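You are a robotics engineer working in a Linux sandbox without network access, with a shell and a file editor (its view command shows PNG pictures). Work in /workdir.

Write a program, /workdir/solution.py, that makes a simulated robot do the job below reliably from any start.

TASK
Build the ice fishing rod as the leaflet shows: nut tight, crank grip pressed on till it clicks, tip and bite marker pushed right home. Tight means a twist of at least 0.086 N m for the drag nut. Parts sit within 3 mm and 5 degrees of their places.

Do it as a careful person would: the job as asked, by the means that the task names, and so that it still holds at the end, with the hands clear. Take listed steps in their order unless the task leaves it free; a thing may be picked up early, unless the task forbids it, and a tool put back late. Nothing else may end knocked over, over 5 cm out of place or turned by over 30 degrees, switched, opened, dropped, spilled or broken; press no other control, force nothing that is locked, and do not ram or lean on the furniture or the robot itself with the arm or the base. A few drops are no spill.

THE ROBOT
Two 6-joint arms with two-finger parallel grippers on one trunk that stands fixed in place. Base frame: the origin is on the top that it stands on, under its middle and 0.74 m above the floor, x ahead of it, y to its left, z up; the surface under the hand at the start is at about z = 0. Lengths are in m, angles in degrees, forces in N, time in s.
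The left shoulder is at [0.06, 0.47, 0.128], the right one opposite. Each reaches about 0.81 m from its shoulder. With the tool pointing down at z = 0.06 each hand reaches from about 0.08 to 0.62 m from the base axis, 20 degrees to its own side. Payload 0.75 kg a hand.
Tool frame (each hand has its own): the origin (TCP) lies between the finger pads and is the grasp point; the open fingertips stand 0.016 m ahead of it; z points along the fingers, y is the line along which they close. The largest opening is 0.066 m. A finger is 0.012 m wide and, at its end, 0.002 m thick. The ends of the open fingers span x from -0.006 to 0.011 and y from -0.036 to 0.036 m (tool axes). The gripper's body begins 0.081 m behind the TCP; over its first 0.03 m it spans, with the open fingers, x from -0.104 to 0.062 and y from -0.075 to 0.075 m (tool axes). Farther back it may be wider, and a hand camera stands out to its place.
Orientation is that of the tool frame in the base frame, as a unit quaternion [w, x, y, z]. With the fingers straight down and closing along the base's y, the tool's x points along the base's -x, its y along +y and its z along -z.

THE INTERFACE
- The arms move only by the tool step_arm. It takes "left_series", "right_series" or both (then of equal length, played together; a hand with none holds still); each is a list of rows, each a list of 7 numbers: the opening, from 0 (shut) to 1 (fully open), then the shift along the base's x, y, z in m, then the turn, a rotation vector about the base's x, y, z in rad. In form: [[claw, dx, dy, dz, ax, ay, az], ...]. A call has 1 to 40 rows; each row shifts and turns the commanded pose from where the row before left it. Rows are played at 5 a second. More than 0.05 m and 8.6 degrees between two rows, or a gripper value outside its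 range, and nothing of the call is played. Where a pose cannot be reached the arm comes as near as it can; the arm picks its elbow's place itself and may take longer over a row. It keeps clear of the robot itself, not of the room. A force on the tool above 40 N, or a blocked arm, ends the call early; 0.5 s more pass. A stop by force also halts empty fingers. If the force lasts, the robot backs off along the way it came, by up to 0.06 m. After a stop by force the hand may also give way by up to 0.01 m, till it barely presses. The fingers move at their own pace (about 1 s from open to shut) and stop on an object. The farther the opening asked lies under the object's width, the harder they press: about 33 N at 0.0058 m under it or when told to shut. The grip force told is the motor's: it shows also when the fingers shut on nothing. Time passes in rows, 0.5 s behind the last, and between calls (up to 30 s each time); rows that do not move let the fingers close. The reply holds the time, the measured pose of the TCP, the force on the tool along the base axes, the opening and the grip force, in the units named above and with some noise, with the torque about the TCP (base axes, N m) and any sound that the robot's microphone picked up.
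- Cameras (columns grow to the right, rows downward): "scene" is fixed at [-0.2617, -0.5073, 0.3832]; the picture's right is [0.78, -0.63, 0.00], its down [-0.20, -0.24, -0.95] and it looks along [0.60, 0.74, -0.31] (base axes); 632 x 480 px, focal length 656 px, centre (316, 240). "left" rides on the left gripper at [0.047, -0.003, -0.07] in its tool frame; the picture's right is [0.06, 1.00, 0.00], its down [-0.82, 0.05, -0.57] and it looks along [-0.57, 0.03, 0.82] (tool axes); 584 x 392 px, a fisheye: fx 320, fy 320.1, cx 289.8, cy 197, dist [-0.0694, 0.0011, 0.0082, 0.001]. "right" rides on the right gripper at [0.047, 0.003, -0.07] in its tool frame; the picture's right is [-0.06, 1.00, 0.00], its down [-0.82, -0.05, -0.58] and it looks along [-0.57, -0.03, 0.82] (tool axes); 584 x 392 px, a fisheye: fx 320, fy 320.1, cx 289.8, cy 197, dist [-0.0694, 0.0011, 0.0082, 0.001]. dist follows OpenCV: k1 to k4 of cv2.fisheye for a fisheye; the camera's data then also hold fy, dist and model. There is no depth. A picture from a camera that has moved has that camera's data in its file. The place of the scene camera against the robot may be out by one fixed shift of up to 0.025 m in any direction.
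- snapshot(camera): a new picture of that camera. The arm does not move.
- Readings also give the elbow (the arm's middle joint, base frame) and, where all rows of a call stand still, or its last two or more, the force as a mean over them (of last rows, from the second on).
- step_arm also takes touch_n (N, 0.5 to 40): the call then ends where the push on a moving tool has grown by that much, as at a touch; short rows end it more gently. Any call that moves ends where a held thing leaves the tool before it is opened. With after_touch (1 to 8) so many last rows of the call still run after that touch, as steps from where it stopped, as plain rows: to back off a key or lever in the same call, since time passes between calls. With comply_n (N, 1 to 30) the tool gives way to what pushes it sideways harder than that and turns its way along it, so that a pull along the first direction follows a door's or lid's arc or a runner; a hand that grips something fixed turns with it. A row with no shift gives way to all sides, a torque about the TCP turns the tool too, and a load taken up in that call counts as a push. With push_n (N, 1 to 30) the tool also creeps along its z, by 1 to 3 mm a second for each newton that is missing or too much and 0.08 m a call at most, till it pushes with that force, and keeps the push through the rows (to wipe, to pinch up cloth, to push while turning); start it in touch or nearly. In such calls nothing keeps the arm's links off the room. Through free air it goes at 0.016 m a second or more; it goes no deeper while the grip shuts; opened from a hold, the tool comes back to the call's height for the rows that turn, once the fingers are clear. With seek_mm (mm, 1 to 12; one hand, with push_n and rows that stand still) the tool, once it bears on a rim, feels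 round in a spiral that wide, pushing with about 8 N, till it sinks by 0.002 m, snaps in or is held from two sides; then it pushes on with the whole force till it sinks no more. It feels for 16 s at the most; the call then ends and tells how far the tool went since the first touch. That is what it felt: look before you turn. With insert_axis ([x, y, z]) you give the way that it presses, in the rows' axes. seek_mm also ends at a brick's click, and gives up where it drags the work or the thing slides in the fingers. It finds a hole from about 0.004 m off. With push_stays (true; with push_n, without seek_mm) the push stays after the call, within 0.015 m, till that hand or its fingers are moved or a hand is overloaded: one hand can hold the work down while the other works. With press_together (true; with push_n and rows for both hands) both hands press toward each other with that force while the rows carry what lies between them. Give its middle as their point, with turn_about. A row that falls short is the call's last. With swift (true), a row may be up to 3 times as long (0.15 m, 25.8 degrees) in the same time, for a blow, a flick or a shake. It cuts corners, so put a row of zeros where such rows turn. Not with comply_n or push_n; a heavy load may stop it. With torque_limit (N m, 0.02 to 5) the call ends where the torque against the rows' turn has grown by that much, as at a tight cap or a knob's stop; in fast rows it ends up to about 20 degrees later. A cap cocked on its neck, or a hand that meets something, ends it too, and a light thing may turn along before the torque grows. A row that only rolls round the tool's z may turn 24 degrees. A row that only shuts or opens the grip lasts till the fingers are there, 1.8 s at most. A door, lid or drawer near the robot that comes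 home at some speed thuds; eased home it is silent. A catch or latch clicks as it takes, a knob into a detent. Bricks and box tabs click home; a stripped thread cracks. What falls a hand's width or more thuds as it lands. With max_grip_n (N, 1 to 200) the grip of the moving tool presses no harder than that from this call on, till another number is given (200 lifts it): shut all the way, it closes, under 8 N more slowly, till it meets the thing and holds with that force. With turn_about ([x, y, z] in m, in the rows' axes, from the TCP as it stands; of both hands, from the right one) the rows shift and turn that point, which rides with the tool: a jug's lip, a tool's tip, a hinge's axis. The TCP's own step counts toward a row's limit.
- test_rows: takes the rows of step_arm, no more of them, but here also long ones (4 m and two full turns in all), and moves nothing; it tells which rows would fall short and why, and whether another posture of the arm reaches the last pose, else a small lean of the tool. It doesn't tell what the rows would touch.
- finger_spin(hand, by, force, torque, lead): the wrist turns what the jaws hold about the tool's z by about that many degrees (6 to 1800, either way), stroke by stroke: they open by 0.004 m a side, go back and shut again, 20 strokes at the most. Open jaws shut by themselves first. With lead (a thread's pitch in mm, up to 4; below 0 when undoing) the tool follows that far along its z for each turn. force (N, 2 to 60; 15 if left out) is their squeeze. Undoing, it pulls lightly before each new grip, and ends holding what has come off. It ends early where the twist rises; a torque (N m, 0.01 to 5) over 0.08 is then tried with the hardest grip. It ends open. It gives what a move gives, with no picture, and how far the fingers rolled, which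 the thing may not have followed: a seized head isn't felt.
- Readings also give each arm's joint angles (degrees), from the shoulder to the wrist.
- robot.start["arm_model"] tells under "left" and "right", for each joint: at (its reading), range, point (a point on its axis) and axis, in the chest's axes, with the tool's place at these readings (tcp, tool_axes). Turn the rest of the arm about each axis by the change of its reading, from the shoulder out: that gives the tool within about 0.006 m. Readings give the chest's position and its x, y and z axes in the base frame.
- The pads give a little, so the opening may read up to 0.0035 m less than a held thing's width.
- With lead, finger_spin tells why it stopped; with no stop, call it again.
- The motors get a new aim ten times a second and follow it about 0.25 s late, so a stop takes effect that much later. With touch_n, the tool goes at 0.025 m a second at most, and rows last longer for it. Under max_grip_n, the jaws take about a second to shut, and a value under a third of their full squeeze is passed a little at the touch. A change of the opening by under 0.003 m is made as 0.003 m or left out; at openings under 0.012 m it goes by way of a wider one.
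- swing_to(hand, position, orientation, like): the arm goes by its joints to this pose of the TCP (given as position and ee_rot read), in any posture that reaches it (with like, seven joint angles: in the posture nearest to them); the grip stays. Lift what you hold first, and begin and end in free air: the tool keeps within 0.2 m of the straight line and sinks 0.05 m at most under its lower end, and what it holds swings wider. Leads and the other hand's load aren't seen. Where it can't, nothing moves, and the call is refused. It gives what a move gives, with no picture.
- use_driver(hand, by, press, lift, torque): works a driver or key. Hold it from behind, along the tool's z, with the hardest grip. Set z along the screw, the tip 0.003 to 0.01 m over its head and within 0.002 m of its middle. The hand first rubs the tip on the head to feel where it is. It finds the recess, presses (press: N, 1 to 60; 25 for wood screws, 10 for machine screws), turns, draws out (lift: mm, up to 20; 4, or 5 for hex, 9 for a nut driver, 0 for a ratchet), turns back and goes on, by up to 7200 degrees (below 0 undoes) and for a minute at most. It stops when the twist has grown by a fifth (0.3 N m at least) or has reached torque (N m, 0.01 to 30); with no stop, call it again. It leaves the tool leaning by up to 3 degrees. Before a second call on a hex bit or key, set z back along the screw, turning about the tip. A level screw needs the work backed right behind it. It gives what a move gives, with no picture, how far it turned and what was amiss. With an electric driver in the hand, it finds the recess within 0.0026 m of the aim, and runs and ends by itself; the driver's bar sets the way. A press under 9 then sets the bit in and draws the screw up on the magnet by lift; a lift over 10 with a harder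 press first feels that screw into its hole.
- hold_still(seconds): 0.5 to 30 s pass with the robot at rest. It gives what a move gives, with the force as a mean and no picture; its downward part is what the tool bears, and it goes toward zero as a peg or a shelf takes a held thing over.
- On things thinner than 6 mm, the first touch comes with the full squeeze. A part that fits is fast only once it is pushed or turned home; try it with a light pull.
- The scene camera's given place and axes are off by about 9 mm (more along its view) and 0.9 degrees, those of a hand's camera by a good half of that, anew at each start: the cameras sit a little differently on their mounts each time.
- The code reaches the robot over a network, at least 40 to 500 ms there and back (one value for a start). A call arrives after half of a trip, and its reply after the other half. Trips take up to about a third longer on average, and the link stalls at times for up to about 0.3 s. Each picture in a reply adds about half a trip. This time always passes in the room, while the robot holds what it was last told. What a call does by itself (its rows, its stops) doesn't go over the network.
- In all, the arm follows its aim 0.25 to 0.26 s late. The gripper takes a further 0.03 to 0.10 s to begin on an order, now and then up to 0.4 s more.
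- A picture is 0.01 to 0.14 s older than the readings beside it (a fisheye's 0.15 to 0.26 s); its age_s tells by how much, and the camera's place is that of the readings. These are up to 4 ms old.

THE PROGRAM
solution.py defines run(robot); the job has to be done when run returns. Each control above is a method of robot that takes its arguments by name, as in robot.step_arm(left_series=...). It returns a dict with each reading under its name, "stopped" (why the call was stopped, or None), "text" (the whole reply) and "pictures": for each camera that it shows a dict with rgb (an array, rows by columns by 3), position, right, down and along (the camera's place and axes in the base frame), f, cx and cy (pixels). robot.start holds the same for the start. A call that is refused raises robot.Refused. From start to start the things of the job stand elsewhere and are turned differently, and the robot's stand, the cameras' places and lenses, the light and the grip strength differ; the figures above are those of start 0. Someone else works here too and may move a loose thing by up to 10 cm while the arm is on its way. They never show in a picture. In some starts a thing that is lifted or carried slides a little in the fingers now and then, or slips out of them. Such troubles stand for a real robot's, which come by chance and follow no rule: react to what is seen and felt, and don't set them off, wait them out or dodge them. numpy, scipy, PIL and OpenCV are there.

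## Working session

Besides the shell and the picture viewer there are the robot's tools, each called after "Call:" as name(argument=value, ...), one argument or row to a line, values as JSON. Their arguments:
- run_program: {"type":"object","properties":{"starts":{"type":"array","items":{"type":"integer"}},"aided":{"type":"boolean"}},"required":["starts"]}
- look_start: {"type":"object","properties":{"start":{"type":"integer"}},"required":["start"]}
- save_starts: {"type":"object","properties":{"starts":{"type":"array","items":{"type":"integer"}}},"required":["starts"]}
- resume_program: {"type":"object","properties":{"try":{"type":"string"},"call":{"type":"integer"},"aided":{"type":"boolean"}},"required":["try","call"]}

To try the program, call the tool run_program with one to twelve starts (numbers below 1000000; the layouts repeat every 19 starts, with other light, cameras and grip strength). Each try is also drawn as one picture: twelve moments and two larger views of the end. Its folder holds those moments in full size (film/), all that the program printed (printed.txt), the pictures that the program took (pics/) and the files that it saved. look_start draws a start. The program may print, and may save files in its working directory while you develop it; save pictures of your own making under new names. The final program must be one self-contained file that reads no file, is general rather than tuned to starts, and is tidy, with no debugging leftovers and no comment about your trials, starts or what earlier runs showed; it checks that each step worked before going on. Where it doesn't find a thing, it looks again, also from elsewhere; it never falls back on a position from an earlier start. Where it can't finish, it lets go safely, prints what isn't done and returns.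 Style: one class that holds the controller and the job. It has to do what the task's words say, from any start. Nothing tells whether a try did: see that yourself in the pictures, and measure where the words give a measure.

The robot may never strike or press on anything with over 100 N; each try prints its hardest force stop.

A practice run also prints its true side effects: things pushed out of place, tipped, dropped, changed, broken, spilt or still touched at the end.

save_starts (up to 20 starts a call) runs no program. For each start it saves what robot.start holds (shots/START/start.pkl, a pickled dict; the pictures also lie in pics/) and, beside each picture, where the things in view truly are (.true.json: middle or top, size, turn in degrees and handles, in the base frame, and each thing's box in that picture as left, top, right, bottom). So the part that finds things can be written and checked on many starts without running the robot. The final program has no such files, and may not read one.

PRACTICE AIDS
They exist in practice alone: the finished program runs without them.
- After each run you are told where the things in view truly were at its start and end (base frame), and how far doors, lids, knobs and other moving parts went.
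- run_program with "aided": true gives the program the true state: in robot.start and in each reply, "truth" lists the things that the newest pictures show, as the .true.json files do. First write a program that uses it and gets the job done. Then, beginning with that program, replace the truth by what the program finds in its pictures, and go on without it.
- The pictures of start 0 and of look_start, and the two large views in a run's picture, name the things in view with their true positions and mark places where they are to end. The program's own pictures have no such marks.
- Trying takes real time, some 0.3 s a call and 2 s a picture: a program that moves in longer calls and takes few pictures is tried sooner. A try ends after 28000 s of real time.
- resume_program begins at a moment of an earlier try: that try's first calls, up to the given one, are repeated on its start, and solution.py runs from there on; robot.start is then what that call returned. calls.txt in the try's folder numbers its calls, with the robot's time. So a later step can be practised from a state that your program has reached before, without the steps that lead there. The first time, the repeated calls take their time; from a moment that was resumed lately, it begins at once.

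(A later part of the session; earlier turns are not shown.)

```bash
cd /workdir && R=$(ls runs | tail -1); cut -c1-220 runs/$R/log.txt
```

```text
0 F [-8.2, -11.9, 0.7] L [-0.9, 0.6, -0.1] R at [312.7 -85.9  25.5] L at [308.  145.8  21.7] gap 231.8
1 F [-10.4, -14.1, 0.4] L [-0.4, 2.3, 0.0] R at [313.6 -84.3  25.3] L at [308.5 146.1  21.7] gap 230.5
 pull 0 F [-4.1, -6.4, 1.9] L [0.0, 1.5, -0.2] R at [313.7 -84.2  25.2] L at [308.6 146.1  21.6] gap 230.4
 pull 1 F [3.6, 3.1, 2.4] L [0.3, 0.9, -0.3] R at [313.8 -84.2  25.2] L at [308.6 146.1  21.6] gap 230.4
 pull 2 F [6.0, 9.4, 2.9] L [-0.5, 0.5, -0.9] R at [313.1 -84.7  24.1] L at [308.3 146.   21.6] gap 230.8
 pull 3 F [9.0, 12.6, 4.2] L [-0.2, 0.2, 0.0] R at [312.9 -84.8  23.8] L at [308.3 145.9  21.7] gap 230.7
 pull 4 F [9.9, 14.1, 3.0] L [-0.7, -0.5, -0.2] R at [312.8 -85.2  23.7] L at [308.3 145.9  21.7] gap 231.1
 pull 5 F [8.9, 15.4, 3.9] L [-0.3, 0.6, -0.3] R at [313.2 -87.6  23.6] L at [308.3 145.8  21.7] gap 233.5
 pull 6 F [9.2, 13.9, 3.4] L [-0.4, 1.0, 0.2] R at [313.  -90.3  23.6] L at [308.2 145.8  21.7] gap 236.1
push right F [3.7, 6.0, 2.7] L [-0.7, 1.8, 0.3] R at [313.  -90.4  23.6] L at [308.2 145.8  21.7] gap 236.2
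push right F [-2.6, -3.0, 1.5] L [-0.1, 0.8, -1.3] R at [313.  -90.4  23.6] L at [308.2 145.8  21.7] gap 236.2
push right F [-8.3, -11.3, -2.4] L [0.4, 0.5, -0.3] R at [312.9 -91.3  24. ] L at [308.2 145.7  21.7] gap 237.0
push right F [-10.4, -12.2, -0.6] L [-0.2, 1.4, 0.4] R at [313.  -90.4  24.2] L at [308.1 145.7  21.7] gap 236.1
push right F [-9.4, -13.4, -3.4] L [0.7, 1.2, -0.4] R at [313.5 -87.8  24.8] L at [308.1 145.7  21.7] gap 233.6
push right F [-9.7, -13.6, -1.3] L [-0.4, 0.8, 0.4] R at [313.2 -86.1  24.9] L at [308.2 145.7  21.7] gap 231.8
push right F [-8.7, -14.7, -0.6] L [-0.4, 0.4, 0.3] R at [313.5 -84.7  24.9] L at [308.3 145.9  21.7] gap 230.7
push right F [-11.0, -17.0, -0.4] L [1.2, 4.2, 0.6] R at [314.8 -83.7  24.6] L at [309.1 146.7  21.5] gap 230.6
push right F [-9.9, -18.6, 0.2] L [1.6, 3.8, -0.2] R at [315.5 -83.2  24.4] L at [309.6 147.1  21.5] gap 230.4
push right F [-10.6, -20.7, 1.0] L [0.5, 4.8, 0.4] R at [316.1 -82.8  24.4] L at [310.  147.5  21.3] gap 230.4
push right F [-12.0, -24.1, 2.8] L [-0.4, 4.2, 0.9] R at [316.3 -82.6  24.4] L at [310.1 147.6  21.3] gap 230.3
push left F [-11.4, -24.0, 3.4] L [-0.8, 8.9, 1.0] R at [316.5 -82.5  24.3] L at [310.2 147.7  21.3] gap 230.3
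push left F [-10.2, -23.7, 2.8] L [-5.8, 14.9, 2.8] R at [316.6 -82.5  24.2] L at [310.4 147.7  21.3] gap 230.3
push left F [-10.1, -22.9, 2.8] L [-6.4, 17.6, 3.5] R at [316.6 -82.6  24.2] L at [310.5 147.7  21.3] gap 230.3
push left F [-11.1, -22.9, 2.8] L [-8.8, 21.4, 3.4] R at [316.6 -82.7  24.1] L at [310.6 147.5  21.5] gap 230.3
push right F [-12.5, -27.5, 3.6] L [-7.3, 21.3, 3.3] R at [316.8 -82.6  24. ] L at [310.6 147.5  21.5] gap 230.2
push left F [-12.9, -27.3, 3.5] L [-8.4, 25.4, 4.9] R at [317.  -82.5  24. ] L at [310.8 147.4  21.4] gap 230.1
push right F [-13.6, -31.4, 5.1] L [-9.6, 25.5, 6.3] R at [317.2 -82.4  23.9] L at [310.8 147.4  21.4] gap 230.0
    TRUE tip ([0.318, -0.136, 0.014], [0.005, 0.023], 'yaw', -89.0, 'tilt', 22)
    TRUE handle ([0.313, 0.05, 0.02], [0.0, 0.041], 'yaw', -89.0, 'tilt', 0)
centred F [-5.1, -7.5, -3.1] L [0.7, 3.7, -0.9] R at [318.2 -81.9  24. ] L at [311.  147.9  21.5] gap 230.0
 pull 0 F [1.5, 2.6, -1.1] L [-0.3, 1.7, -0.7] R at [318.3 -82.   24. ] L at [310.9 147.8  21.4] gap 230.0
 pull 1 F [9.5, 12.6, 0.6] L [0.2, 0.5, -0.6] R at [318.5 -82.1  24. ] L at [310.8 147.9  21.4] gap 230.1
 pull 2 F [10.4, 13.6, -0.1] L [0.5, 0.2, -0.9] R at [318.5 -83.6  23.9] L at [310.8 147.8  21.4] gap 231.5
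 pull 3 F [10.1, 13.1, 0.7] L [0.2, 1.3, -0.8] R at [318.3 -85.5  24. ] L at [310.8 147.8  21.4] gap 233.4
 pull 4 F [10.3, 12.6, 0.1] L [-0.1, 1.3, 0.1] R at [318.3 -87.5  23.8] L at [310.7 147.8  21.4] gap 235.4
calls 37 pictures 1 t 733.1 cpu 1
```

```bash
cd /workdir && ls && wc -l src/*.py && cat src/ctl.py
```

```text
__pycache__
an1.py
an2.py
ba.py
ba_finger.py
col.py
col2.py
crop.py
dev.py
devv.py
ed.py
err.py
err2.py
exp
kin0.py
lib0.py
m2.py
mk.sh
mont.py
mv.py
pics
runs
seam.py
sh.py
sh2.py
shots
shp.py
shp2.py
solution.py
src
srch.py
start0
stats.py
t_det.py
t_in.py
tab.py
trk.py
trk2.py
  116 src/arm0.py
  379 src/ctl.py
  140 src/eng.py
   40 src/fing.py
  119 src/fit.py
   71 src/geo.py
  385 src/job.py
   58 src/kin.py
   13 src/pal.py
  219 src/parts.py
   81 src/wrap.py
 1621 total


# ---------------------------------------------------------------- the controller and the job

TRAVEL_HEIGHT = 0.1
FINGER_END, PAD_MIDDLE = 16 * MM, 3 * MM
SEATS = {'cork': 8 * MM, 'spool': 11 * MM, 'brass': 24.4 * MM, 'nut': 33 * MM}
NUT_HOME, STROKE = 26.4 * MM, 310 * DEG
SWEEP = lathe(None, [(60, 40), (105, 80), (125, 112), (400, 112)], sides=24)


class Mishap(Exception):
    """A step went wrong; the message says how."""


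class RodBuilder:
    """Builds the rod with both arms, guided by the hands' cameras.

    One Kalman filter holds the errors of the joints' readings and the places of the loose parts. A part's frame is
    relative to its carrier: the table (None), the hand that holds it, or the handle on which it is mounted.
    """

    def __init__(self, robot):
        self.robot, self.parts, self.view, self.clicked = robot, make_parts(), None, False
        self.handle = self.parts['handle']
        self.left, self.right = self.arms = [self.make_arm(name, 12 * k) for k, name in enumerate(('left', 'right'))]
        for number, part in enumerate(self.parts.values()):
            part.slot = np.arange(6) + 24 + 6 * number
        self.errors = np.zeros(24)
        self.doubt = np.diag(np.r_[ZERO_SPREAD, SAG_SPREAD, ZERO_SPREAD, SAG_SPREAD, np.ones(6 * len(self.parts))] ** 2)
        self.read(robot.start)
        for arm in self.arms:
            self.rebase(arm, pointing(forward(arm.shoulder, arm.told)[:3, 3], np.pi))

    def make_arm(self, name, slot):
        start = self.robot.start
        shoulder = np.add(start['chest position'], start['arm_model'][name]['point'][1])
        return Record(name=name, shoulder=shoulder, zero=np.arange(6) + slot, sag=np.arange(6) + slot + 6, told=None,
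                      grip=OPENING, mount=None, holds=None, carrier=None, parked=False)

    # ------------------------------------------------------------ moving

    def read(self, reply):
        """Take in the readings of a reply."""
        self.reply = reply
        self.clicked |= 'snap' in reply.get('heard', '') or 'click' in reply.get('heard', '')
        for arm in self.arms:
            rotation = Rotation.from_quat(np.roll(reply[arm.name + '_ee_rot'], -1)).as_matrix()
            told = backward(arm.shoulder, pose(rotation, reply[arm.name + '_position']))
            kept = 1.0 if arm.told is None else np.exp(-np.abs(told - arm.told).max() / (60 * DEG))
            self.errors[arm.sag] *= kept
            self.doubt[arm.sag] *= kept
            self.doubt[:, arm.sag] *= kept
            self.doubt[arm.sag, arm.sag] += (1 - kept ** 2) * SAG_SPREAD ** 2
            arm.told, arm.width = told, reply[arm.name + '_width']
        self.locate_arms()

    def locate_arms(self):
        for arm in self.arms:
            arm.joints = arm.told + self.errors[arm.zero] + self.errors[arm.sag]
            arm.frame = forward(arm.shoulder, arm.joints)
        if self.view:
            self.view.pose = self.view.arm.frame @ self.view.arm.mount

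    def rebase(self, arm, aim=None):
        """Start counting the commanded pose anew, as the robot does after a stop."""
        arm.aim = forward(arm.shoulder, arm.told) if aim is None else aim
        arm.lead = backward(arm.shoulder, arm.aim) - arm.told
        arm.play = np.c_[arm.lead, arm.play[:, 1] if aim is None else np.zeros(6)]
        arm.play_doubt = np.tile(np.diag([0.4 * DEG, 0.1 * DEG]) ** 2, (6, 1, 1))

    def command(self, aims, **options):
        """Play rows through the commanded poses, a list for each arm's name. Tell whether they ran to their end."""
        arms, rows = [arm for arm in self.arms if arm.name in aims], {name: [] for name in aims}
        for goals in zip(*(aims[arm.name] for arm in arms)):
            steps = np.array([difference(goal, arm.aim, np.zeros(3)) for arm, goal in zip(arms, goals)])
            count = int(np.max(np.linalg.norm(steps.reshape(-1, 2, 3), axis=2) / (0.048, 8.4 * DEG))) + 1
            for arm, goal, step in zip(arms, goals, steps):
                rows[arm.name] += [[float(arm.grip / OPENING), *(step / count).tolist()]] * count
                arm.aim = goal
        self.view = None
        for first in range(0, len(rows[arms[0].name]), 40):
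            self.read(self.robot.step_arm(**{name + '_series': rows[name][first:first + 40] for name in rows}, **options))
            if self.reply['stopped'] or 'out of reach' in self.reply['text']:
                for arm in arms:
                    self.rebase(arm)
                return False
        for arm in arms:
            arm.lead = backward(arm.shoulder, arm.aim) - arm.told
        return True

    def follow(self, arm, path, free=True, **options):
        """Go through joint angles, each joint aimed ahead by its friction, which moves through free air also teach."""
        aims, start, last, lead, way = [], arm.told, arm.told, arm.lead, np.zeros(6)
        for joints in np.array(path) - (arm.joints - arm.told):
            onward = np.sign(joints - last) == np.sign(lead - arm.play[:, 0])
            moving = np.abs(joints - last) > np.where(onward, 0.02 * DEG, LEAST_RETURN)
            way, last = np.where(moving, np.sign(joints - last), way), np.where(moving, joints, last)
            lead = np.where(way != 0, arm.play[:, 0] + way * (friction(joints) + arm.play[:, 1]), lead)
            aims.append(forward(arm.shoulder, joints + lead))
        if not self.command({arm.name: aims}, **options):
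            raise Mishap(f"the {arm.name} arm was stopped: {self.reply['stopped'] or 'out of reach'}")
        travel = np.abs(arm.told - start)
        arm.play_doubt += np.diag([0.012 * travel[:3].max() + 0.03 * DEG, 0.002 * travel[:3].max()]) ** 2
        for joint in np.flatnonzero(way * free):
            slope, doubt = np.array([1, way[joint]]), arm.play_doubt[joint]
            gain = doubt @ slope / (slope @ doubt @ slope + (0.07 * DEG + 0.005 * travel[joint]) ** 2)
            arm.play[joint] += gain * (arm.lead[joint] - way[joint] * friction(arm.told)[joint] - slope @ arm.play[joint])
            arm.play_doubt[joint] = doubt - np.outer(gain, slope @ doubt)

    def move(self, arm, goal, within=None, step=0.02, free=True):
        """Go straight to a tool pose, and creep on till it is reached within that much sideways."""
        arm.parked = False
        self.follow(arm, straight(arm.shoulder, arm.frame, goal, step), free)
        for _ in range(8 if within else 0):
            miss = difference(goal, arm.frame, np.zeros(3))
            askew = np.linalg.norm(miss[3:]) > 0.6 * DEG
            if np.hypot(*miss[:2]) < within and abs(miss[2]) < 2 * within and not askew:
                break
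            slopes = jacobian(arm.shoulder, arm.joints, arm.frame[:3, 3])
            nudge = np.linalg.solve(slopes, miss) if askew else np.r_[np.linalg.solve(slopes[:3, :3], miss[:3]), 0, 0, 0]
            self.follow(arm, [arm.joints + nudge], free)

    def advance(self, arm, goal, way, step=2.5 * MM):
        """Creep along a line to a tool pose. Return how much of the way is left where the tool is held up."""
        stalls, left = 0, (goal - arm.frame)[:3, 3] @ way
        while left > 0.6 * MM and stalls < 2:
            self.move(arm, offset(*(-way * max(left - step, -0.5 * MM))) @ goal)
            before, left = left, (goal - arm.frame)[:3, 3] @ way
            stalls = stalls + 1 if before - left < 0.35 * step else 0
        return left

    def centre(self, arm):
        """Aim each joint at the middle of its friction, so that the arm stays put."""
        self.command({arm.name: [forward(arm.shoulder, arm.told + arm.play[:, 0])]})

    def roll(self, arm, angle, step=8 * DEG, **options):
        """Turn the wrist alone to that angle. Tell whether it got there."""
        turns = np.linspace(0, angle - arm.joints[5], int(abs(angle - arm.joints[5]) / step) + 2)[1:]
        return self.command({arm.name: [arm.aim @ pose(rot_z(by)) for by in turns]}, **options)

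    def press(self, arm, way, force, seek=1):
        """Let the robot feel its way in along a direction and push with that force. Return how far the tool went."""
        before, rows = arm.frame, [[float(arm.grip / OPENING)] + [0] * 6] * 10
        self.view = None
        self.read(self.robot.step_arm(**{arm.name + '_series': rows}, push_n=force, seek_mm=seek, insert_axis=way.tolist()))
        self.rebase(arm)
        return (arm.frame - before)[:3, 3] @ way

    def jaws(self, arm, width, force=200):
        arm.grip = float(np.clip(width, 0, OPENING))
        self.command({arm.name: [arm.aim]}, max_grip_n=force)

    def travel(self, arm, goal):
        """Go to a tool pose over the things on the table, turning the hand where it has room."""
        for other in self.arms:
            if other is not arm and not other.parked and not other.holds:
                self.park(other)
        self.fly(arm, goal)

    def park(self, arm):
        self.fly(arm, pointing((0.25, np.sign(arm.shoulder[1]) * 0.42, 0.24), np.pi))
        arm.parked = True

    def fly(self, arm, goal):
        ends = [self.raised(arm, frame) for frame in (arm.frame, goal)]
        between = (ends[0][:3, 3] + ends[1][:3, 3]) / 2
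        routes = [[]] + [[pose(end[:3, :3], (x, y, max(between[2], height))) for end in ends]
                         for height in (0.12, 0.2) for x, y in ((0.26, between[1]), (0.3, arm.shoulder[1] * 0.35))]
        shape, pieces, best = self.shape_of(arm), self.obstacles(arm), None
        for route in routes:
            stops = [ends[0], *route, ends[1]]
            path = [joints for leg in zip(stops, stops[1:]) for joints in straight(arm.shoulder, *leg, 0.04)]
            gap = min(self.room(forward(arm.shoulder, joints), shape, pieces) for joints in path)
            if best is None or gap > best[0] + 2 * MM:
                best = gap, path
            if gap > 2 * MM:
                break
        arm.parked = False
        self.follow(arm, straight(arm.shoulder, arm.frame, ends[0], 0.02) + best[1] + straight(arm.shoulder, ends[1], goal, 0.02))

    def raised(self, arm, frame):
        """The pose at the height for travel, drawn toward the shoulder where it would be out of reach."""
        frame = offset(z=max(TRAVEL_HEIGHT - frame[2, 3], 0)) @ frame
        for _ in range(10):
            if backward(arm.shoulder, frame)[2] < JOINT_LOW[2]:
                frame = offset(*(5 * MM * unit(arm.shoulder - frame[:3, 3]) * (1, 1, 0))) @ frame
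        return frame

    # ------------------------------------------------------------ room to move

    def where(self, thing):
        return thing.frame if thing.carrier is None else self.where(thing.carrier) @ thing.frame

    def pieces(self, *left_out):
        """The solids of all known parts but these and what they carry, with their frames."""
        return [(piece, self.where(part)) for part in self.parts.values() for piece in part.solids
                if part.frame is not None and not any(part is out or part.carrier is out for out in left_out)]

    def fixtures(self):
        """The robot's feet, and the stands on which the washers and the tip were laid out."""
        found = [(POST, np.eye(4))] + [(FOOT, offset(*arm.shoulder[:2])) for arm in self.arms]
        cork, brass, tip = (self.parts[name].home for name in ('cork', 'brass', 'tip'))
        if cork is not None and brass is not None:
            found.append((BOARD, pose(rot_z(heading((brass - cork)[:3, 3])), cork[:3, 3] * (1, 1, 0))))
        if tip is not None:
            found.append((TIP_REST, pose(rot_z(heading(tip[:3, 2])), tip[:3, 3] * (1, 1, 0))))
        return found

    def obstacles(self, arm, *left_out):
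        other = self.right if arm is self.left else self.left
        hand = [(piece, other.frame) for piece in hand_shape(other.width).solids] if other.holds else []
        return self.pieces(arm, *left_out) + self.fixtures() + hand

    def shape_of(self, arm, width=None):
        """The points of a hand and of what it holds, with the room that they are to keep."""
        shape = hand_shape(arm.width if width is None else width)
        if arm.holds:
            shape.points = np.vstack([shape.points, carry(arm.holds.frame, arm.holds.skin)])
            shape.margins = np.r_[shape.margins, np.full(len(arm.holds.skin), MM)]
        return shape

    def room(self, tool, shape, pieces):
        """The room to spare at a tool pose: to things, to the table, and to the leaflet that leans behind the parts."""
        points = carry(tool, shape.points)
        laid_out = [carry(part.home, part.middle)[0] for name, part in self.parts.items()
                    if part.home is not None and name in ('cork', 'brass', 'tip')]
        back = max([carry(tool, (0, 0, FINGER_END))[0], *laid_out]) + 0.035
        behind = np.where(points[:, 2] < 0.28, back + 0.33 * points[:, 2] - points[:, 0], 1)
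        gap = min((points[:, 2] - shape.margins + 2 * MM).min(), (behind - shape.margins).min(), 0.03)
        return distance_to(pieces, points, shape.margins, gap) if gap > 0 else gap

    def ease(self, arm, tool, shape, pieces, rise=0.04):
        """What speaks against a tool pose that is approached from above; None where it cannot be taken."""
        joints = backward(arm.shoulder, tool)
        spare = min(slack(joints), slack(backward(arm.shoulder, offset(z=rise) @ tool)))
        if spare < 0:
            return None
        gap = self.room(tool, shape, pieces)
        if gap < -8 * MM:
            return None
        return max(0, 1 - spare / (20 * DEG)) + 0.1 * abs(joints[5]) + max(0, 1 - gap / (3 * MM)) + 8 * max(0, -gap / (3 * MM))

    # ------------------------------------------------------------ seeing

    def look(self, arm):
        """Take a picture with a hand's camera."""
        self.read(self.robot.hold_still(seconds=0.5))
        picture = self.robot.snapshot(camera=arm.name)['pictures'][arm.name]
        if arm.mount is None:
            arm.mount = self.find_mount(arm, picture)
        self.view = view = make_view(picture, arm.frame @ arm.mount)
        view.arm = arm
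        mask_fingers(view, arm.width, arm.frame)
        return view

    def find_mount(self, arm, picture):
        """Where the camera truly sits on the hand, from the open fingers in its picture."""
        axes = Rotation.from_matrix(np.array([picture[name] for name in ('right', 'down', 'along')]).T).as_matrix()
        given = inverse(forward(arm.shoulder, arm.told)) @ pose(axes, picture['position'])
        view, fingers = make_view(picture, given), Record(solids=finger_solids(arm.width, 'black'), middle=given[:3, 3])
        fits = [fit(view, fingers, offset(*(along * given[:3, 2])), np.eye(4), firm(7 * MM, 0.4 * DEG, 0.4 * DEG),
                    reaches=(35, 25, 12, 6, 3, 2, 2)) for along in (-0.012, 0, 0.012)]
        return inverse(max(fits, key=lambda found: found.score).frame) @ given

    def link(self, part):
        """How the filter's errors show in a sighting of a part, and how such a sighting scatters."""
        arm, middle = self.view.arm, carry(self.where(part), part.middle)
        slopes, thing = np.zeros((6, len(self.doubt))), part
        while thing is not None and thing is not arm:
            lever = np.eye(6)
            lever[:3, 3:] = np.cross(middle - carry(self.where(thing), thing.middle), np.eye(3))
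            axes = np.eye(3) if thing.carrier is None else self.where(thing.carrier)[:3, :3]
            slopes[:, thing.slot] = lever @ np.kron(np.eye(2), axes)
            thing = thing.carrier
        if thing is None:
            slopes[:, arm.zero] = slopes[:, arm.sag] = -jacobian(arm.shoulder, arm.joints, middle)
        sight = middle - self.view.pose[:3, 3]
        distance = np.linalg.norm(sight)
        depth = distance * (0.002 + 0.1 * MM / np.sqrt(part.area / np.pi) + 0.02 * distance)
        return slopes, np.linalg.inv(firm(0.002 * distance, (2.5 if part.lying else 0.8) * DEG, 0.8 * DEG, unit(sight), depth))

    def learn(self, part, found):
        """Correct the filter by a fit; a part that is far from where it was expected is taken to have moved."""
        for anew in (part.frame is None, True):
            if anew and part.carrier is None:
                self.set_down(part, found.frame, 0.05, 1.0)
            elif anew:
                self.loosen(part, *(((4, 0.3, 4), (3, 15, 3)) if part.carrier is self.view.arm else ((5, 5, 5), (10, 10, 10))))
            slopes, scatter = self.link(part)
            spread = slopes @ self.doubt @ slopes.T + scatter
            weigh = np.linalg.inv(np.eye(6) + found.information @ spread)
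            pull = weigh @ (found.information @ difference(found.frame, self.where(part), part.middle) + found.pull)
            found.surprise = pull @ spread @ pull
            if anew or found.surprise < 25:
                break
        step = self.doubt @ slopes.T @ pull
        self.doubt -= self.doubt @ slopes.T @ weigh @ found.information @ slopes @ self.doubt
        self.doubt = (self.doubt + self.doubt.T) / 2
        self.errors += step[:24]
        for other in self.parts.values():
            if other.frame is not None:
                other.frame = change(other.frame, step[other.slot], carry(other.frame, other.middle))
                other.home = other.home if other.touched else other.frame
        self.locate_arms()

    def attach(self, part, carrier, frame, shifts, turns):
        """Take a part to be on a carrier at that frame, within shifts (mm) and turns (degrees) in the carrier's axes."""
        part.carrier, part.frame = carrier, frame if carrier is None else inverse(self.where(carrier)) @ frame
        self.doubt[part.slot] = 0
        self.doubt[:, part.slot] = 0
        self.doubt[part.slot, part.slot] = np.r_[np.multiply(shifts, MM), np.multiply(turns, DEG)] ** 2

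    def set_down(self, part, frame, shift, spin):
        """Take a part to rest level about there, not known better than by that shift and spin."""
        levels = part.levels if part.touched else part.levels[:part.laid_out]
        frame = resting(part, np.r_[carry(frame, part.middle)[:2], levels.mean()], yaw_of(part, frame))
        self.attach(part, None, frame, (shift / MM, shift / MM, 0.4 + 0.7 * np.ptp(levels) / MM), (part.tilt, part.tilt, spin / DEG))

    def loosen(self, part, shifts, turns):
        """Allow for a part's having been nudged."""
        self.doubt[part.slot, part.slot] += np.r_[np.multiply(shifts, MM), np.multiply(turns, DEG)] ** 2

    def track(self, part):
        """Find a part near where it is expected in the last picture. Tell whether it was there."""
        view, expected = self.view, self.where(part)
        others = [entry for entry in self.pieces() if not any(entry[0] is own for own in part.solids)]
        slopes, scatter = self.link(part)
        spread = slopes @ self.doubt @ slopes.T + scatter + np.diag([1.5 * MM] * 3 + [1 * DEG] * 3) ** 2
        distance = np.linalg.norm(carry(expected, part.middle) - view.pose[:3, 3])
        span = np.clip(3 * np.sqrt(spread[0, 0] + spread[1, 1]) / distance * view.focal[0], 12, 45)
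        found = fit_near(view, part, expected, 2 * spread, span, others, view.arm.frame[:3, 1] if part.carrier is view.arm else None)
        if found.score < (0.5 if part.carrier is None else 0.4) or found.seen < 0.25:
            return False
        self.learn(part, found)
        if part.colour == 'white' and part.carrier is None and wrong_way_round(view, part.frame):
            part.frame = part.frame @ pose(rot_x(np.pi), (0, 0, CRANK_LENGTH))
        return True

    def search(self, part, least=0.0):
        """Find a loose part anywhere in the last picture. Tell whether it was found."""
        fits = [fit_resting(self.view, part, guess, 12) for guess in blob_guesses(self.view, part)]
        fits = [found for found in fits if found.merit > max(part.least, least) and not self.taken(part, found.frame)]
        if fits:
            found = max(fits, key=lambda found: found.merit)
            part.frame, part.merit = None, found.merit
            self.learn(part, found)
            self.track(part)
        return bool(fits)

    def taken(self, part, frame):
        """Whether a place cannot be this part's: off the work area, or inside another part."""
        middle = carry(frame, part.middle)
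        inside = distance_to(self.pieces(part), middle[None]) < 0
        return inside or not (-0.05 < middle[0] < 0.65 and abs(middle[1]) < 0.62)

    def survey(self, wanted):
        """Look over the table from above till these parts are found."""
        for x, y, lean in SURVEY_POSES:
            arm = self.left if y > 0 else self.right
            self.travel(arm, pointing((x, y, 0.22), np.pi, lean * DEG))
            self.look(arm)
            for part in self.parts.values():
                if part.carrier is None and not (part.frame is not None and self.track(part)):
                    self.search(part, 0.0 if part.frame is None else part.merit + 0.05)
            if all(part.frame is not None for part in wanted):
                return
        raise Mishap('not found: ' + ', '.join(part.title for part in wanted if part.frame is None))

    def find(self, arm, part):
        """Look at a part that is expected below the hand; else look for it from higher up, then from elsewhere."""
        self.look(arm)
        if self.track(part) or self.search(part):
            return
        self.travel(arm, self.raised(arm, offset(z=0.22 - arm.frame[2, 3]) @ arm.frame))
        self.look(arm)
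        if not self.search(part):
            part.frame = None
            self.survey([part])
```

```bash
cd /workdir && cat src/job.py
```

```text
    # ------------------------------------------------------------ picking up

    def grasps(self, part):
        """Tool poses that would grip a loose part, each with what speaks against it, the plainest first."""
        found, frame = [], part.frame
        if part is self.handle:
            spot, depth, yaws, sides = (-41 * MM, 0, 12 * MM), FINGER_END, yaw_of(part, frame) + np.array([0, np.pi]), [0]
        elif part.lying:
            spot, depth, yaws = part.grip_spot, part.grip_depth, [yaw_of(part, frame)]
            sides = [0, 10, -10, 20, -20, 30, -30]
        else:
            spot, depth, yaws, sides = part.grip_spot, part.grip_depth, SPINS, [0]
        for yaw in yaws:
            for lean in (0, 8, -8, 16, -16, 24, -24) if part is not self.parts['nut'] else (0,):
                for side in sides:
                    tool = pointing(carry(frame, spot), yaw, lean * DEG, side * DEG) @ offset(-part.grip_aside, 0, -depth)
                    found.append((abs(lean) / 12 + abs(side) / 25, tool))
        return sorted(found, key=lambda entry: entry[0])

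    def plan_grasp(self, part, arms, grasps, suits=lambda arm, hold: 0):
        """The best arm and tool pose among the grasps; suits tells what speaks against a hold, or None."""
        best, shape = None, hand_shape(min(part.width + 14 * MM, OPENING))
        for arm in arms:
            pieces = self.obstacles(arm, part)
            for cost, tool in grasps:
                if best and cost > best[0]:
                    break
                strain = self.ease(arm, tool, shape, pieces)
                if strain is not None:
                    cost += strain + 0.15 * np.linalg.norm(turn_vector(tool[:3, :3] @ arm.frame[:3, :3].T)) + 0.3 * arm.parked
                    later = suits(arm, inverse(tool) @ part.frame) if not best or cost < best[0] else None
                    if later is not None and (not best or cost + later < best[0]):
                        best = cost + later, arm, tool
        if best is None:
            raise Mishap(f'no grasp for the {part.title} is within reach')
        return best[1:]

    def approach(self, part, plan):
        """Bring open fingers round a part, by a plan that gives an arm and a tool pose. Return the arm."""
        if part.frame is None:
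            self.survey([part])
        for _ in range(6):
            arm, tool = plan()
            above = tool @ offset(z=-0.05) if tool[2, 2] < -0.8 else pointing(tool[:3, 3], heading(tool[:3, 0]))
            self.travel(arm, self.raised(arm, above))
            hold = inverse(tool) @ part.frame
            self.find(arm, part)
            if self.view.arm is not arm or np.linalg.norm(difference(part.frame, tool @ hold, part.middle)[:3]) > 0.025:
                continue
            again, tool = plan()
            if again is not arm:
                continue
            hold = inverse(tool) @ part.frame
            arm.grip = min(part.width + 14 * MM, OPENING)
            (self.move if tool[:3, 0] @ arm.frame[:3, 0] > 0.8 else self.travel)(arm, tool @ offset(z=-0.035))
            self.look(arm)
            if not self.track(part) or np.linalg.norm(difference(part.frame, tool @ hold, part.middle)[:3]) > 0.015:
                continue
            self.move(arm, part.frame @ inverse(hold) @ offset(z=-part.grip_above), within=MM)
            self.look(arm)
            self.track(part)
            self.move(arm, part.frame @ inverse(hold), within=0.6 * MM, step=0.006)
            return arm
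        raise Mishap(f'the {part.title} did not stay where it was seen')

    def grip(self, arm, part, force=200):
        self.jaws(arm, 0, force)
        part.touched = True
        if abs(arm.width - part.width + 2 * MM) > 4 * MM:
            raise Mishap(f'the fingers did not close on the {part.title}')
        arm.holds = part
        self.attach(part, arm, self.where(part), (1, 0.4, 1), (1.5, 3, 2))
        part.frame[1, 3] -= carry(part.frame, part.grip_spot)[1]

    def pick(self, part, plan):
        """Pick a loose part up and see how it lies in the hand. Return the arm."""
        arm = self.approach(part, plan)
        self.grip(arm, part)
        self.move(arm, offset(z=0.03) @ arm.frame, step=0.008)
        self.look(arm)
        if not self.track(part):
            raise Mishap(f'the {part.title} is not seen in the hand')
        return arm

    def let_go(self, arm, room=8 * MM, rise=0.03):
        """Open the fingers and draw them back."""
        self.jaws(arm, arm.width + room)
        arm.holds = None
        self.move(arm, arm.frame @ offset(z=-rise), step=0.01)

    # ------------------------------------------------------------ the handle's place

    def work_places(self):
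        """Frames for the handle where both hands reach the spindle and the whole rod has room, the best first."""
        handle, fixtures = self.handle, self.fixtures()
        lane = np.array([(x, y, 0.014) for x in np.arange(0.09, 0.34, 0.01) for y in (-0.012, 0.012)])
        things = self.pieces(handle) + fixtures
        found = []
        for x in np.arange(0.15, 0.31, 0.015):
            for y in np.arange(-0.06, 0.1, 0.015):
                reach = max(np.hypot(*((x, y) - arm.shoulder[:2])) for arm in self.arms)
                for yaw in range(-110, -69, 10):
                    frame = pose(rot_z(yaw * DEG), (x, y, 0))
                    gap = min(distance_to(things, carry(frame, handle.skin[::3]), limit=0.025),
                              distance_to(fixtures, carry(frame, lane)))
                    cost = np.hypot(x - 0.22, y) / 0.05 + max(reach - 0.53, 0) / 0.01 + abs(yaw + 90) / 25 - gap / 0.006
                    found.append((cost, gap, frame))
        return [frame for _, gap, frame in sorted(found, key=lambda entry: entry[0]) if gap > 0.008]

    def lay_out_handle(self):
        handle = self.handle
        places = self.work_places()
        if not places:
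            raise Mishap('there is no room for the rod')
        shape = hand_shape(handle.width + 8 * MM)

        def suits(arm, hold):
            return self.ease(arm, places[0] @ inverse(hold), shape, self.obstacles(arm, handle))

        arm = self.pick(handle, lambda: self.plan_grasp(handle, self.arms, self.grasps(handle), suits))
        tool = places[0] @ inverse(handle.frame)
        self.travel(arm, offset(z=0.03) @ tool)
        self.move(arm, offset(z=-MM) @ tool, step=0.006, free=False)
        self.set_down(handle, self.where(handle), 4 * MM, 4 * DEG)
        self.let_go(arm, rise=0.05)
        self.find(arm, handle)

    # ------------------------------------------------------------ fitting a part

    def plan_spin(self, arm, hold, target, width, spins=SPINS):
        """The best turn about its own axis for a held part to reach a target: the cost and the tool pose, or None."""
        shape, pieces, best = hand_shape(width), self.obstacles(arm, arm.holds), None
        for spin in spins:
            tool = target @ pose(rot_z(spin)) @ inverse(hold)
            strain = self.ease(arm, tool, shape, pieces) if tool[2, 2] < -0.5 else None
            if strain is not None and (best is None or strain + 3 * (1 + tool[2, 2]) < best[0]):
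                best = strain + 3 * (1 + tool[2, 2]), tool
        return best

    def fetch(self, part, target, grasps=None, arms=None):
        """Pick a part up in a way that lets it reach the target. Return the arm."""
        def suits(arm, hold):
            best = self.plan_spin(arm, hold, target, part.width + 6 * MM, SPINS[::2])
            return best and best[0]

        return self.pick(part, lambda: self.plan_grasp(part, arms or self.arms, (grasps or self.grasps)(part), suits))

    def bring(self, arm, target, back):
        """Carry the held part to that far before the target, along its axis."""
        best = self.plan_spin(arm, arm.holds.frame, target, arm.holds.width + 6 * MM)
        if best is None:
            raise Mishap(f'the {arm.holds.title} cannot be brought to its place as it is held')
        self.travel(arm, offset(*(back * target[:3, 2])) @ best[1])
        self.loosen(self.handle, (2, 2, 0), (0, 0, 2))

    def tool_for(self, arm, target):
        """The tool pose that brings the held part's end and axis to the target, with the least turn."""
        held = self.where(arm.holds)
        return pose(swing(held[:3, 2], target[:3, 2]) @ held[:3, :3], target[:3, 3]) @ inverse(arm.holds.frame)

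    def line_up(self, arm, base, target):
        """Bring the held part to a frame on the base part, by sight of both."""
        for _ in range(4):
            self.look(arm)
            if not self.track(arm.holds):
                raise Mishap(f'the {arm.holds.title} is not seen in the hand')
            if not any([self.track(part) for part in (base.carrier, base) if part is not None]):
                raise Mishap(f'the {base.title} is not where it was')
            goal = self.tool_for(arm, self.where(base) @ target)
            miss = np.linalg.norm(difference(goal, arm.frame, arm.holds.frame[:3, 3])[:3])
            self.move(arm, goal, 0.5 * MM, step=0.01)
            if miss < 3 * MM:
                return

    def shake(self, arm, way, size):
        """Rub to and fro across the way in, keeping the push."""
        across = unit(np.cross(way, arm.frame[:3, 3] - arm.shoulder))
        for side in (across, np.cross(way, across)):
            shifts = [offset(*(side * size * share)) for share in (0.5, 1, 0.5, 0, -0.5, -1, -0.5, 0)]
            self.follow(arm, [backward(arm.shoulder, shift @ arm.frame) for shift in shifts], free=False)

    def feed(self, arm, base, mouth, depth, spare=2 * MM):
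        """Feed the held part in at the mouth, a frame on the base part, till no more than the spare depth is left."""
        for _ in range(3):
            self.line_up(arm, base, mouth @ offset(z=3 * MM))
            entry = self.where(base) @ mouth
            goal, way = self.tool_for(arm, entry @ offset(z=-depth)), -entry[:3, 2]
            for size in (2 * MM, 2.5 * MM, 3 * MM, 0):
                left = self.advance(arm, goal, way)
                print('   feed', arm.holds.title, 'left', round(left / MM, 1), 'at', (inverse(entry) @ self.where(arm.holds))[:3, 3] / MM, self.reply[arm.name + '_force'])
                if left < spare:
                    return
                if size:
                    self.shake(arm, way, size)
            self.move(arm, offset(*(-way * (depth - left + 8 * MM))) @ arm.frame, step=0.005, free=False)
            self.loosen(self.handle, (2, 2, 0), (0, 0, 2))
            self.loosen(arm.holds, (1, 0, 1), (0, 3, 0))
        raise Mishap(f'the {arm.holds.title} does not go on')

    def leave_on(self, arm, base, seat):
        """Let go of the held part at its seat on the base part, and look at it there."""
        part = arm.holds
        spin = rot_z(heading((inverse(self.where(base) @ seat) @ self.where(part))[:3, 0]))
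        self.let_go(arm, 6 * MM, 0.02)
        self.attach(part, base, self.where(base) @ seat @ pose(spin), (1, 1, 2), (2, 2, 2))
        self.loosen(self.handle, (2, 2, 0), (0, 0, 2))
        self.find(arm, self.handle)
        return self.track(part)

    # ------------------------------------------------------------ the reel

    def slip_on(self, name):
        """Put a washer, the spool or the nut on the spindle."""
        part, handle, seat = self.parts[name], self.handle, offset(z=SEATS[name])
        arm = self.fetch(part, handle.frame @ seat)
        self.bring(arm, handle.frame @ seat, SPINDLE_TOP + 0.02 - SEATS[name])
        proud = max(FINGER_END - part.frame[2, 3], 0)
        self.feed(arm, handle, offset(z=SPINDLE_TOP), SPINDLE_TOP - SEATS[name] - proud - 0.5 * MM)
        self.leave_on(arm, handle, seat)

    def centre_brass(self):
        """Nudge the brass washer off the spindle's shoulder, where it hangs unless it is centred."""
        brass, handle = self.parts['brass'], self.handle
        arm = self.view.arm
        for tries in range(4):
            aside = brass.frame[:2, 3]
            if np.linalg.norm(aside) < (0.55 + 0.1 * tries) * MM:
                return
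            tools = [handle.frame @ pointing((0, 0, SEATS['brass']), heading(aside) + side * 90 * DEG) for side in (-1, 1)]
            tool = min(tools, key=lambda tool: abs(backward(arm.shoulder, tool)[5] - 0.5 * arm.joints[5]))
            hold = inverse(handle.frame) @ tool @ offset(-PAD_MIDDLE, 0, -FINGER_END)
            arm.grip = brass.width + 6 * MM
            self.move(arm, offset(z=0.02) @ handle.frame @ hold, MM)
            self.find(arm, handle)
            self.move(arm, offset(z=4 * MM) @ handle.frame @ hold, 0.5 * MM)
            self.advance(arm, handle.frame @ hold, -UP)
            self.jaws(arm, 0, 6)
            self.let_go(arm, 6 * MM, 0.02)
            self.loosen(handle, (1, 1, 0), (0, 0, 1))
            self.loosen(brass, (1.5, 1.5, 0.5), (2, 2, 0))
            self.find(arm, handle)
            self.track(brass)

    def hold_handle(self):
        """Take the cork in the left hand, leaning away from the spindle so that the right hand has room."""
        handle, arm = self.handle, self.left
        shape, best = hand_shape(44 * MM), None
        pieces = self.obstacles(arm, handle) + [(SWEEP, handle.frame)]
        for turned in (0, np.pi):
            for lean in range(0, 50, 5):
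                tool = handle.frame @ pointing((-128 * MM, 0, 13.6 * MM), turned, -lean * DEG * np.cos(turned))
                tool = tool @ offset(-PAD_MIDDLE, 0, -11 * MM)
                strain = self.ease(arm, tool, shape, pieces)
                if strain is not None and (best is None or strain + lean / 90 < best[0]):
                    best = strain + lean / 90, inverse(handle.frame) @ tool
        if best is None:
            raise Mishap('the handle cannot be held')
        arm.grip = 46 * MM
        self.travel(arm, offset(z=0.045) @ handle.frame @ best[1])
        self.find(arm, handle)
        self.move(arm, offset(z=0.02) @ handle.frame @ best[1], within=MM)
        self.move(arm, handle.frame @ best[1], within=0.7 * MM, step=0.006)
        self.jaws(arm, 0)
        if abs(arm.width - 26 * MM) > 4 * MM:
            raise Mishap('the fingers did not close on the cork')
        arm.holds = handle
        self.centre(arm)
        self.loosen(handle, (1.5, 1.5, 0.3), (0.3, 0.3, 2))

    def release_handle(self):
        self.let_go(self.left, 16 * MM, 0.04)
        self.set_down(self.handle, self.handle.frame, 3 * MM, 2 * DEG)

    def round_nut(self, height=0.0):
        """The right hand's pose at the beginning of a stroke, with the fingertips just over the spool's pin."""
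        joints = backward(self.right.shoulder, pointing(carry(self.handle.frame, (0, 0, 34.5 * MM + FINGER_END + height)), 0))
        return forward(self.right.shoulder, np.r_[joints[:5], -STROKE / 2])

    def twist(self, arm):
        """The torque against a tightening turn, as a mean of some readings."""
        readings = [self.reply[arm.name + '_torque'][2]]
        for _ in range(2):
            self.read(self.robot.hold_still(seconds=0.5))
            readings.append(self.reply[arm.name + '_torque'][2])
        return np.mean(readings)

    def tighten_nut(self):
        """Screw the nut down stroke by stroke with the right wrist, while the left hand holds the handle."""
        nut, handle, arm = self.parts['nut'], self.handle, self.right
        self.hold_handle()
        arm.grip = 40 * MM
        self.travel(arm, self.round_nut(0.05))
        self.find(arm, handle)
        self.move(arm, self.round_nut(0.016), MM)
        running = []
        for _ in range(14):
            self.look(arm)
            self.track(handle)
            self.track(nut)
            if np.any(np.abs(difference(self.round_nut(), arm.frame, np.zeros(3))[:3]) > np.array([1.5, 1.5, 2.5]) * MM):
                self.move(arm, self.round_nut(), 0.8 * MM, step=0.006)
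                self.centre(arm)
            self.jaws(arm, 0)
            if abs(arm.width - nut.width + MM) > 3 * MM:
                raise Mishap('the fingers did not close on the nut')
            tight = False
            if self.roll(arm, STROKE / 2 - 25 * DEG, torque_limit=0.1):
                running.append(self.twist(arm))
            else:
                for _ in range(8):
                    self.roll(arm, arm.joints[5] + 4 * DEG)
                    twist = self.twist(arm)
                    print('    twist', round(twist, 3), np.round(running, 3), arm.joints[5] / DEG)
                    tight = twist > np.median(running or [0.03]) + 0.15
                    if tight:
                        break
            self.jaws(arm, 31 * MM)
            self.loosen(handle, (1, 1, 0.5), (0.4, 0.4, 1))
            self.loosen(nut, (0, 0, 1), (0, 0, 0))
            if tight:
                break
            self.roll(arm, -STROKE / 2)
        self.let_go(arm, 8 * MM, 0.03)
        self.release_handle()
        self.find(arm, handle)
        self.track(nut)

    # ------------------------------------------------------------ the crank

    def find_pin(self, arm):
        """Look straight down on the spool and turn its frame's x toward the pin."""
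        spool, handle = self.parts['spool'], self.handle
        arm.grip = OPENING
        for side in (-1, 1, 0):
            tool = pointing(carry(handle.frame, (0, 0, 0.075)), heading(handle.frame[:3, 3] - arm.shoulder) + side * 70 * DEG, -25 * DEG)
            self.travel(arm, offset(*((handle.frame - tool @ arm.mount)[:3, 3] * (1, 1, 0))) @ tool)
            self.find(arm, handle)
            if self.track(spool):
                angle, clear = pin_bearing(self.view, self.where(spool), self.pieces(spool))
                if clear > 0.15:
                    spool.frame = spool.frame @ pose(rot_z(angle))
                    return
        raise Mishap("the spool's pin is not seen")

    def crank_grasp(self, frame):
        """The tool pose that takes the lying crank grip aslant from its closed end, so that it can be stood up."""
        crank = self.parts['crank']
        return pointing(carry(frame, crank.grip_spot), yaw_of(crank, frame), 47 * DEG) @ offset(-4.5 * MM, 0, -13 * MM)

    def lay_out_crank(self, target):
        """Lay the crank grip down where, and turned so that, a hand can take it aslant and bring it to the target."""
        crank, shape, places = self.parts['crank'], hand_shape(27 * MM), []
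        for arm in self.arms:
            frame = resting(crank, np.zeros(3), 0)
            fitting = self.plan_spin(arm, inverse(self.crank_grasp(frame)) @ frame, target, crank.width + 6 * MM)
            pieces = self.obstacles(arm, crank)
            for x in (0.18, 0.23, 0.28) if fitting else ():
                for y in np.sign(arm.shoulder[1]) * np.array([0.08, 0.14, 0.2, 0.26]) + (0 if arm is self.left else 0.06):
                    spot = np.array([x, y, crank.levels[0]])
                    gap = distance_to(pieces, spot[None], limit=0.06)
                    for yaw in np.arange(0, 360, 30) * DEG if gap > 0.03 else ():
                        frame = resting(crank, spot, yaw)
                        strain = self.ease(arm, self.crank_grasp(frame), shape, pieces)
                        if strain is not None:
                            places.append((fitting[0] + strain - gap / 0.06, frame))
        places = [frame for _, frame in sorted(places, key=lambda entry: entry[0])]

        def cost_of(arm, hold):
            pieces = self.obstacles(arm, crank)
            for rank, place in enumerate(places[:12]):
                strain = self.ease(arm, place @ inverse(hold), shape, pieces)
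                if strain is not None:
                    yield strain + 0.1 * rank, place

        def suits(arm, hold):
            return min((cost for cost, _ in cost_of(arm, hold)), default=None)

        arm = self.pick(crank, lambda: self.plan_grasp(crank, self.arms, self.grasps(crank), suits))
        tool = min(cost_of(arm, crank.frame), key=lambda entry: entry[0])[1] @ inverse(crank.frame)
        self.travel(arm, offset(z=0.03) @ tool)
        self.move(arm, offset(z=-0.5 * MM) @ tool, step=0.006, free=False)
        self.set_down(crank, self.where(crank), 4 * MM, 4 * DEG)
        self.let_go(arm, rise=0.05)
        self.find(arm, crank)
```

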